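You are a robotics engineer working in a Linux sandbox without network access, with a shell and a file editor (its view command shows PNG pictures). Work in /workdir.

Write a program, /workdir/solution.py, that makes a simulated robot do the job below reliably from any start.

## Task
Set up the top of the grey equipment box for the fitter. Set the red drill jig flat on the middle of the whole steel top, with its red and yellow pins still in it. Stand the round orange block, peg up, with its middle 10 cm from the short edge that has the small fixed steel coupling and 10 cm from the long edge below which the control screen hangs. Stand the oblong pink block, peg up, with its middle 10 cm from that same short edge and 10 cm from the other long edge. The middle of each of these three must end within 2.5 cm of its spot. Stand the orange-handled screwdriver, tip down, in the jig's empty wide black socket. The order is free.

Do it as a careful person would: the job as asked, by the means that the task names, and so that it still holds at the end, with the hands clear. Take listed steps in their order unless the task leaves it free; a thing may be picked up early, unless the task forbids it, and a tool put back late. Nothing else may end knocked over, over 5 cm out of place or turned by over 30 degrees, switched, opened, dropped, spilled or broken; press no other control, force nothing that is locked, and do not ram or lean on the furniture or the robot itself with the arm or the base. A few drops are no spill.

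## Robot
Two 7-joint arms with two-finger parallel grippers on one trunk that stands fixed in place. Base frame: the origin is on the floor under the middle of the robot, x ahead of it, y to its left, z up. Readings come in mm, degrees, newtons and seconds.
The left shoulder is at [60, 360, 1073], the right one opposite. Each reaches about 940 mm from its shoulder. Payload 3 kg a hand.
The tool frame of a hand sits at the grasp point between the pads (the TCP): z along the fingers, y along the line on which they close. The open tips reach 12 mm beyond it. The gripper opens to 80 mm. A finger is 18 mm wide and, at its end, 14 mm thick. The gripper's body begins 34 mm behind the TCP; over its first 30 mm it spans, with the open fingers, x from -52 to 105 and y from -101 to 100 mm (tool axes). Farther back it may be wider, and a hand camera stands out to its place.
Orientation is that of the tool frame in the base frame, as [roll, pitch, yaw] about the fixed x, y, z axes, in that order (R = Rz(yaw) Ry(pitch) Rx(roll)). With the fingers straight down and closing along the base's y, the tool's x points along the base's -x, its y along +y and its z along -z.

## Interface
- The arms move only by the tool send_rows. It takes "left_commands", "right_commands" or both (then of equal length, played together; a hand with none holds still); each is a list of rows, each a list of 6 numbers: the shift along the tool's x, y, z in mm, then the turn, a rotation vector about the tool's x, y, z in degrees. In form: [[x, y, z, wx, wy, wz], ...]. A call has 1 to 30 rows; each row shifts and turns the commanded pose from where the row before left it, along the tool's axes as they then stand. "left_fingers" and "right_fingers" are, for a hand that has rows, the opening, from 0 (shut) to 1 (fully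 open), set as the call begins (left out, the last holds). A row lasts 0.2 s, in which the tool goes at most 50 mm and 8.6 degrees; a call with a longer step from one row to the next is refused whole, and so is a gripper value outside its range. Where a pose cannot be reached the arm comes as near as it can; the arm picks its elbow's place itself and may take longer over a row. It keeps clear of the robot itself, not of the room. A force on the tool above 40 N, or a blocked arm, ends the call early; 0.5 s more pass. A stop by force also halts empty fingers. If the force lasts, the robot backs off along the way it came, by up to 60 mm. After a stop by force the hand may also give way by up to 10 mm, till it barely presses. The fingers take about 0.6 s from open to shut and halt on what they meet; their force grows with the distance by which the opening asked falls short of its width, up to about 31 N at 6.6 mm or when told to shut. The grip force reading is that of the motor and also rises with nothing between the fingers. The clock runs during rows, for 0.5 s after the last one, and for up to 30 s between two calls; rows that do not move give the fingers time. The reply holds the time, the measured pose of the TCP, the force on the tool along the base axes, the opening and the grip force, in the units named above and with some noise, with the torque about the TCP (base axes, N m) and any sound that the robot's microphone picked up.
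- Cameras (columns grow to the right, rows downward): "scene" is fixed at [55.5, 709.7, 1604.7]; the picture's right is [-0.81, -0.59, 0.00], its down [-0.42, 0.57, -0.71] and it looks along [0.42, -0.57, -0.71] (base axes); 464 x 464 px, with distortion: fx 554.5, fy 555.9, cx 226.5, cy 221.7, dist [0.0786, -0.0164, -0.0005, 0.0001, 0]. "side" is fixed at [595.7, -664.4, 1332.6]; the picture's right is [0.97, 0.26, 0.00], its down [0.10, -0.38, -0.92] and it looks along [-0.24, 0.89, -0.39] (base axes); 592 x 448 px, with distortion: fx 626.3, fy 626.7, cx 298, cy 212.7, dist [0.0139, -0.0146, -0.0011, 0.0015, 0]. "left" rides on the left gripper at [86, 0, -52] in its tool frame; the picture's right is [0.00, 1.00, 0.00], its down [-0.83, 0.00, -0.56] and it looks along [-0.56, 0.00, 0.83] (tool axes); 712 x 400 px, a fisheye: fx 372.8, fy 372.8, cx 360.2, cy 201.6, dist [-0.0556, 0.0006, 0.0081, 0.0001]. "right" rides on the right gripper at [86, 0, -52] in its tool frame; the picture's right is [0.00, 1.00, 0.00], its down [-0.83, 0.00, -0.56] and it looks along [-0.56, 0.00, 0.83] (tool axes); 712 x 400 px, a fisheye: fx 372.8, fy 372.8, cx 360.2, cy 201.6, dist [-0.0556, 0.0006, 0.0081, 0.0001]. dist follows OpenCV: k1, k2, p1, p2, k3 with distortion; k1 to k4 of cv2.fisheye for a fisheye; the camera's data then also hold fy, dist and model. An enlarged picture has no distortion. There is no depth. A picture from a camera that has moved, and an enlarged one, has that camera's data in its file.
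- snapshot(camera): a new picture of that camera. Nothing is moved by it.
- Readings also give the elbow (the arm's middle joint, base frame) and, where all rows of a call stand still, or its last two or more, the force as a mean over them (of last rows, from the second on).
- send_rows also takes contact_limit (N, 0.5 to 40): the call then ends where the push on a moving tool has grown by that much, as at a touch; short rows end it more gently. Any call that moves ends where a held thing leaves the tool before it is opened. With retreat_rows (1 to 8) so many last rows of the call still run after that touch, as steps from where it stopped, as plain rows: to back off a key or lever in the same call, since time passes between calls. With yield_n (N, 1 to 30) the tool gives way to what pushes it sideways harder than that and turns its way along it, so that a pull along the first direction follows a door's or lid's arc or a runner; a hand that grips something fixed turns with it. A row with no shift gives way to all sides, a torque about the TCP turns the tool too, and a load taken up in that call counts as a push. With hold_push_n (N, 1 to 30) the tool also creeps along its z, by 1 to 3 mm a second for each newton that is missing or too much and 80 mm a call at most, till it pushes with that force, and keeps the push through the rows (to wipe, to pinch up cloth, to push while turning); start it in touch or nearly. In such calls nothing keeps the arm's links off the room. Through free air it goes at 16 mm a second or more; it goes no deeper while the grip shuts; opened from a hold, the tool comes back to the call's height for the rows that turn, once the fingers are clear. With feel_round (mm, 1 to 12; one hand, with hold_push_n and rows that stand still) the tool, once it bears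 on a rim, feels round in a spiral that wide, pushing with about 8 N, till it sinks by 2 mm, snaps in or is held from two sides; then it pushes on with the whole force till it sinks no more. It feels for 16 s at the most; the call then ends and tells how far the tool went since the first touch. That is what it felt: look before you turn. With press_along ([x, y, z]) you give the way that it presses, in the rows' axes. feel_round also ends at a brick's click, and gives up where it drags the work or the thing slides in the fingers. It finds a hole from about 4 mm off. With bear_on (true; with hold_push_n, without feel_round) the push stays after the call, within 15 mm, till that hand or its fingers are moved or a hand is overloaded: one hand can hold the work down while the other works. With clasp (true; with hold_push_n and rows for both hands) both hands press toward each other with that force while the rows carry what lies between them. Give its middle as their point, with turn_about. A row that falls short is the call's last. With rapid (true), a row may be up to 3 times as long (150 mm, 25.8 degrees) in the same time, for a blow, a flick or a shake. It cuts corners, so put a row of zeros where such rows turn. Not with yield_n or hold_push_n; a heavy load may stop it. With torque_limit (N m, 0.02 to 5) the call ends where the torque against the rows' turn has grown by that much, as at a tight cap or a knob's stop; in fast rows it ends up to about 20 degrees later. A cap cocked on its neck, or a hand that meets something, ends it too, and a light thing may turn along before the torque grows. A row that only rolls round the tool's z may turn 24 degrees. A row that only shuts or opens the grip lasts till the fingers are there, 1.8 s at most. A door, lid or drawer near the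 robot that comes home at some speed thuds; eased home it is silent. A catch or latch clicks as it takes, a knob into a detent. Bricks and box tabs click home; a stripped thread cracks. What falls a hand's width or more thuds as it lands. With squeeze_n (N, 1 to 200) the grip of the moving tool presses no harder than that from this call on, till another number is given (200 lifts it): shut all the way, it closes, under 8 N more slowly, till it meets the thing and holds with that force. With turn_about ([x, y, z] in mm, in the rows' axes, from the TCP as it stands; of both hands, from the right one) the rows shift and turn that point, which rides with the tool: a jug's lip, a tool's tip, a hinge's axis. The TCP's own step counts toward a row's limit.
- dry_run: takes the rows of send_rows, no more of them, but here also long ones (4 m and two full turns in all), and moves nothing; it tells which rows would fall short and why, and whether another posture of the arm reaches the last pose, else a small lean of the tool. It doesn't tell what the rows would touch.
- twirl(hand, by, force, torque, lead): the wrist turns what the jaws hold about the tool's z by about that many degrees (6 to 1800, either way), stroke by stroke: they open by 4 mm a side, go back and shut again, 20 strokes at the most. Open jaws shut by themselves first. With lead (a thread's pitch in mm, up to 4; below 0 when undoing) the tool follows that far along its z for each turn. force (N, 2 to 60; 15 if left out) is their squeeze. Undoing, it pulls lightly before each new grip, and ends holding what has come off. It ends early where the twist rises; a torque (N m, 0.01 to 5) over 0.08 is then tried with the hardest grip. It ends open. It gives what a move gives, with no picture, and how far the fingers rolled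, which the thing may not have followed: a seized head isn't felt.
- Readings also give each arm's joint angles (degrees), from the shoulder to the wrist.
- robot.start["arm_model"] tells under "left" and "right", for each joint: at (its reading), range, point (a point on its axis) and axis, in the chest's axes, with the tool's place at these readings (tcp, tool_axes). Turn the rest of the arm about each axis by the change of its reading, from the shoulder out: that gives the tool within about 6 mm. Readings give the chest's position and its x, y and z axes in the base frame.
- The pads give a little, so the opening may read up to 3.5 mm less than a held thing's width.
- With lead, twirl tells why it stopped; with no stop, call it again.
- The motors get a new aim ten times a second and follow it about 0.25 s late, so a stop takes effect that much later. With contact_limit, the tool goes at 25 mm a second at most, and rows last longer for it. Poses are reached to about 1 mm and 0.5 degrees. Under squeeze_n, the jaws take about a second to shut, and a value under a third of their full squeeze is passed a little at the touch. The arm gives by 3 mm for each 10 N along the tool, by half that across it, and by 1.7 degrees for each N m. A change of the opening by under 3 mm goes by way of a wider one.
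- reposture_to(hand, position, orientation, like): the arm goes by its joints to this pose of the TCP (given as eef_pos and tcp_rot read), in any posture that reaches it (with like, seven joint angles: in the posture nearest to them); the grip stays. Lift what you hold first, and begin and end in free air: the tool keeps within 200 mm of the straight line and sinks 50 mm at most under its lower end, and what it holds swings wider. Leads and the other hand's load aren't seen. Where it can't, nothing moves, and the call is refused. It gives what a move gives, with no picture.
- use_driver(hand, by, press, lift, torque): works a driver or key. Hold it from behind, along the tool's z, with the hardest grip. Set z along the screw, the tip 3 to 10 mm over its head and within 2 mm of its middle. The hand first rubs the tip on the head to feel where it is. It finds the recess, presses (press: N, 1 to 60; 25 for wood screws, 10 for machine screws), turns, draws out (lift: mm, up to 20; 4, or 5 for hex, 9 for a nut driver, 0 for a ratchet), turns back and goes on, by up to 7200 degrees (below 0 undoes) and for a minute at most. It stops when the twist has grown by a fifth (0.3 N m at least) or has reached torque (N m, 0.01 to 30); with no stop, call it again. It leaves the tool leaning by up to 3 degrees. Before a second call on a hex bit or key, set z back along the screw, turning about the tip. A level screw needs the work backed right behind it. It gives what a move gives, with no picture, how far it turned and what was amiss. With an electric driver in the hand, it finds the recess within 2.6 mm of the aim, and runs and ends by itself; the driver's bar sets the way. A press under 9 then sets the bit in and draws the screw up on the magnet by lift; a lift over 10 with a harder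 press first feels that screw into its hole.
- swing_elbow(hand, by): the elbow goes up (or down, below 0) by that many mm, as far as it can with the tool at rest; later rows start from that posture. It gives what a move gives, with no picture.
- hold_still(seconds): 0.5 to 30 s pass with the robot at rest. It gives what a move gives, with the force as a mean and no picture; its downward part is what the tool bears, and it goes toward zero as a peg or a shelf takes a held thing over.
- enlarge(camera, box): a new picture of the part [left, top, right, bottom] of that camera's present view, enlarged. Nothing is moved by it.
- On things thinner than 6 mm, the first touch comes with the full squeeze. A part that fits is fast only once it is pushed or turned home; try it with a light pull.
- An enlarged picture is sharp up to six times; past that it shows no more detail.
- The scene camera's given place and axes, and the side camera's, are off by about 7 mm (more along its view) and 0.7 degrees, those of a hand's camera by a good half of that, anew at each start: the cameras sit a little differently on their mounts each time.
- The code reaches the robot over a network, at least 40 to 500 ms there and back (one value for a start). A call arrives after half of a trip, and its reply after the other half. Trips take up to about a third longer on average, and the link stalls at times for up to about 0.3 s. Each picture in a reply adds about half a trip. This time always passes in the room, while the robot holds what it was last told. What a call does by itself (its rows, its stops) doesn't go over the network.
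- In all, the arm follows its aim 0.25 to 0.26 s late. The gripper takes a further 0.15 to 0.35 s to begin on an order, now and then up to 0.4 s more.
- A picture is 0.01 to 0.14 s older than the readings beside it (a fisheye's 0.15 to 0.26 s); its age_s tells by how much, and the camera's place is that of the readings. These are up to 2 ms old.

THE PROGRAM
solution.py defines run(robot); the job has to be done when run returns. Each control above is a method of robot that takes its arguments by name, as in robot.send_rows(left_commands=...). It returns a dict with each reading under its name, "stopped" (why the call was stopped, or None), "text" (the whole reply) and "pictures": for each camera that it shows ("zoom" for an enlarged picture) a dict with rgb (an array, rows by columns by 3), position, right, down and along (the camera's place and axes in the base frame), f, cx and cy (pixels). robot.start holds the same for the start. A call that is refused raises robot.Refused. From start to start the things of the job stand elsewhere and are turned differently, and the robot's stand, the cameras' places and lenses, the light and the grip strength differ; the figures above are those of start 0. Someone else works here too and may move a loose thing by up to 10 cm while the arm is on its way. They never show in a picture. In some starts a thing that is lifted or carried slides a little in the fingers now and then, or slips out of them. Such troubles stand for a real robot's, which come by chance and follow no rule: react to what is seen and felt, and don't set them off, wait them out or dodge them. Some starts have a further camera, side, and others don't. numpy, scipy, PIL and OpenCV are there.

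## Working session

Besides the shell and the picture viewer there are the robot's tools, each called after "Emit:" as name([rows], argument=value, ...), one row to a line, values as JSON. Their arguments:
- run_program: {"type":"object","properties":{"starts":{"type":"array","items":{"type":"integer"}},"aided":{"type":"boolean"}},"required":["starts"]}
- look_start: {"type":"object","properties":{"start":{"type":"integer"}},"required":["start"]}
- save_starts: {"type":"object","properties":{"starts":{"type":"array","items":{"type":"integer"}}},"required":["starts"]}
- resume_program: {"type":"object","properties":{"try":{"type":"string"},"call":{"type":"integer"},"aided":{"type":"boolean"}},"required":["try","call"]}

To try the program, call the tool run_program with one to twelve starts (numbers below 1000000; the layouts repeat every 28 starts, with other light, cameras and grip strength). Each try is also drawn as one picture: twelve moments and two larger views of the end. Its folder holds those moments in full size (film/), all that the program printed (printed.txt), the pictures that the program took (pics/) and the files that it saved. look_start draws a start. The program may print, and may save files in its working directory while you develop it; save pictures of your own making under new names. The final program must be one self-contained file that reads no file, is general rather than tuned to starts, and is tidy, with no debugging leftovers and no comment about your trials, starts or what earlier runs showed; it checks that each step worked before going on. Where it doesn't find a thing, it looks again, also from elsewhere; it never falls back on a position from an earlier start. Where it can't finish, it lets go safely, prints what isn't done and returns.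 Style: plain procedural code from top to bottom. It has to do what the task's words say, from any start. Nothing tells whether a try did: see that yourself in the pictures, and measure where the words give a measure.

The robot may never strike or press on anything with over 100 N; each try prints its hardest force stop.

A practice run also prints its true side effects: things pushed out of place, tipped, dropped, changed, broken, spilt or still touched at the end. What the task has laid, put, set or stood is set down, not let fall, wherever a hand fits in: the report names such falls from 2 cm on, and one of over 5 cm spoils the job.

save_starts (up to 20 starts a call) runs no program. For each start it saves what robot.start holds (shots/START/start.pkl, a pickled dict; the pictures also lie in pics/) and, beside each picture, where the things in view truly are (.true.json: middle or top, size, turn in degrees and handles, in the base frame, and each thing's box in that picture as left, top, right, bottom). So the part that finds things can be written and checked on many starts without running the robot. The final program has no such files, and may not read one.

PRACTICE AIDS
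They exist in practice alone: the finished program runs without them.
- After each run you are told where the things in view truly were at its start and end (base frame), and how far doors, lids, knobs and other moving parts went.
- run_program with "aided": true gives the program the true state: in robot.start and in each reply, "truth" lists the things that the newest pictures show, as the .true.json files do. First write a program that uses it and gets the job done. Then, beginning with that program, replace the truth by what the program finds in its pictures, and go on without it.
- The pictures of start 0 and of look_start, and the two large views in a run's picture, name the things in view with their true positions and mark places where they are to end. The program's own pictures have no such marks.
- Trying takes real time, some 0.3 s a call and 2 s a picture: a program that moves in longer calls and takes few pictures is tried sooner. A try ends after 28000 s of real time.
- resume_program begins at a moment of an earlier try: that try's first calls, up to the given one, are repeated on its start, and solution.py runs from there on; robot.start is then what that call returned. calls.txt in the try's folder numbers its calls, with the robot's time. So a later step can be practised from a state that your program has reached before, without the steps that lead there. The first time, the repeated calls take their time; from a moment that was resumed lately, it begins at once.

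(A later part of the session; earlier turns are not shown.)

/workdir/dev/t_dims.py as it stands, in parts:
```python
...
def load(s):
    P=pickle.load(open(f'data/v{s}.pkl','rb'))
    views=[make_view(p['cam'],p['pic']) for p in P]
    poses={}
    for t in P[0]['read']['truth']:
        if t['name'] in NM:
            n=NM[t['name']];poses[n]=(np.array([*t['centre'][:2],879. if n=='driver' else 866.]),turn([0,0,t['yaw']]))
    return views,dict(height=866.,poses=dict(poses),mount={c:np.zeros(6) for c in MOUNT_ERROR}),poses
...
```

View /workdir/start0/pics/000_scene.png

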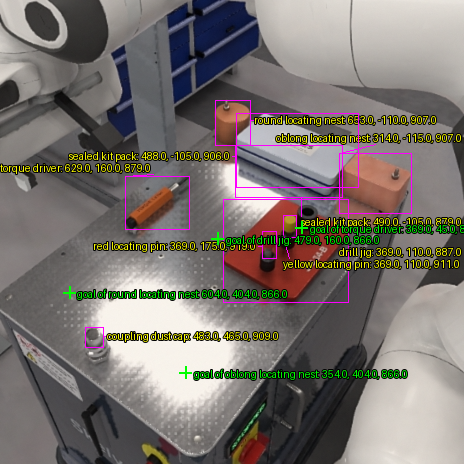

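View /workdir/start0/pics/000_side.png

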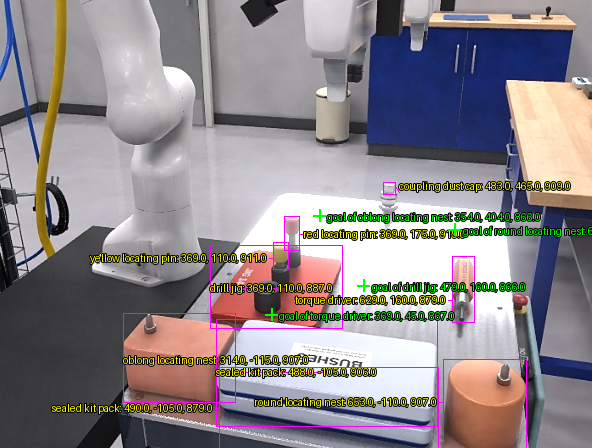

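```bash
cd /workdir; cat > dev/t_sheet.py <<'E'
import pickle,sys,cv2,numpy as np
s=sys.argv[1];P=pickle.load(open(f'data/v{s}.pkl','rb'))
ims=[cv2.resize(p['pic']['rgb'],(534,300)) for p in P[6:]]
sc=np.zeros((300,534,3),np.uint8);sc[:,:300]=cv2.resize(P[4]['pic']['rgb'],(300,300))
ims=[sc]+ims
while len(ims)%3:ims.append(np.zeros_like(ims[0]))
cv2.imwrite(f'v/s{s}.png',np.vstack([np.hstack(ims[i:i+3]) for i in range(0,len(ims),3)])[...,::-1])
E
python dev/t_sheet.py 17; python dev/t_sheet.py 23; cat runs/006_start17/printed.txt | cut -c1-200
```

```text
left [ 340.  540. 1250.] [-1.1  0.3  0.2] [-22. -40.  -7. 129.  -4.  91.  -8.] [ 0. -0. -0.  0. -0.  0. -0.] fk [ 0.7 -0.3 -0.4] 2.2 None
right [ 340. -540. 1250.] [0.9 0.2 0. ] [-22. -40.  -7. 129.  -4.  91.  -8.] [ 0.  0. -0. -0.  0. -0.  0.] fk [ 0.1 -0.  -0.3] 4.7 None
  view (np.int64(0), -10, 1) 15.0 0.19
left [ 549.   53. 1262.] [-0.5 -0.5 -0.1] [ 26.  12.   5.  74.   4. 103.  32.] [-0. -0.  0.  0.  0. -0.  0.] fk [-0.2 -0.3 -0. ] 9.9 None
  view (np.int64(0), -10, 1) 5.0 0.24
left [ 714.  -17. 1090.] [ 0.2  0.3 -0.2] [ 32.  47.   2.  45. -11.  90. -77.] [-1.  0.  2. -0. -1.  0.  0.] fk [-0.3 -0.5  0.2] 14.7 None
  view (np.int64(0), 10, 1) 5.0 0.2
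left [ 663.   12. 1062.] [ 0.  -0.1  0.2] [25. 21.  5. 94. -2. 55.  1.] [ 2. -0. -2. -0.  1.  0. -0.] fk [ 0.1 -0.5  0.8] 18.8 None
  view (np.int64(0), -10, 1) 5.0 0.21
left [ 714.  -17. 1090.] [ 0.  -0.  -0.3] [25. 47.  4. 45.  7. 90. 78.] [ 2.  0. -3. -1.  2.  0. -1.] fk [ 0.1 -0.2 -0.4] 22.9 None
left [ 340.  540. 1250.] [-0.1  0.  -0.1] [-22. -40.  -7. 129.  -4.  91.  -8.] [ 0. -0. -0.  0.  0. -0.  0.] fk [0.2 0.3 0.3] 27.5 None
  view (np.int64(0), -20, 1) 5.0 0.32
right [ 619. -187. 1265.] [ 0.4  0.2 -0.5] [ 13.  27.   2.  50.   5. 123.  18.] [-1.  0.  1. -0. -1.  0.  0.] fk [ 0.1 -0.5  0.4] 31.5 None
  view (np.int64(0), -20, 1) 5.0 0.19
right [ 735.  -45. 1087.] [ 0.4 -0.5  0.7] [18. 48.  4. 45. 16. 93. 73.] [ 2. -0. -3. -0.  2.  0. -1.] fk [-0.2  0.3  0.1] 35.1 None
  view (np.int64(0), 10, 1) 5.0 0.21
right [ 662.  -44. 1062.] [-0.5 -0.3 -0.2] [23. 18.  5. 98. -2. 54.  1.] [-2. -0.  2.  0. -1. -0.  1.] fk [0.1 0.3 0.6] 39.0 None
  view (np.int64(0), -20, 1) 5.0 0.2
right [ 703.   16. 1087.] [-0.1 -0.2  0. ] [ 35.  48.   1.  45. -20.  94. -72.] [-1. -1.  2.  1. -2. -1.  0.] fk [-0.5  1.1  0.2] 43.0 None
right [ 340. -540. 1250.] [ 0.3  0.1 -0.4] [-22. -40.  -7. 129.  -4.  91.  -8.] [ 0.  0. -0.  0.  0. -0.  0.] fk [ 0.3  0.3 -0.1] 48.3 None
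```

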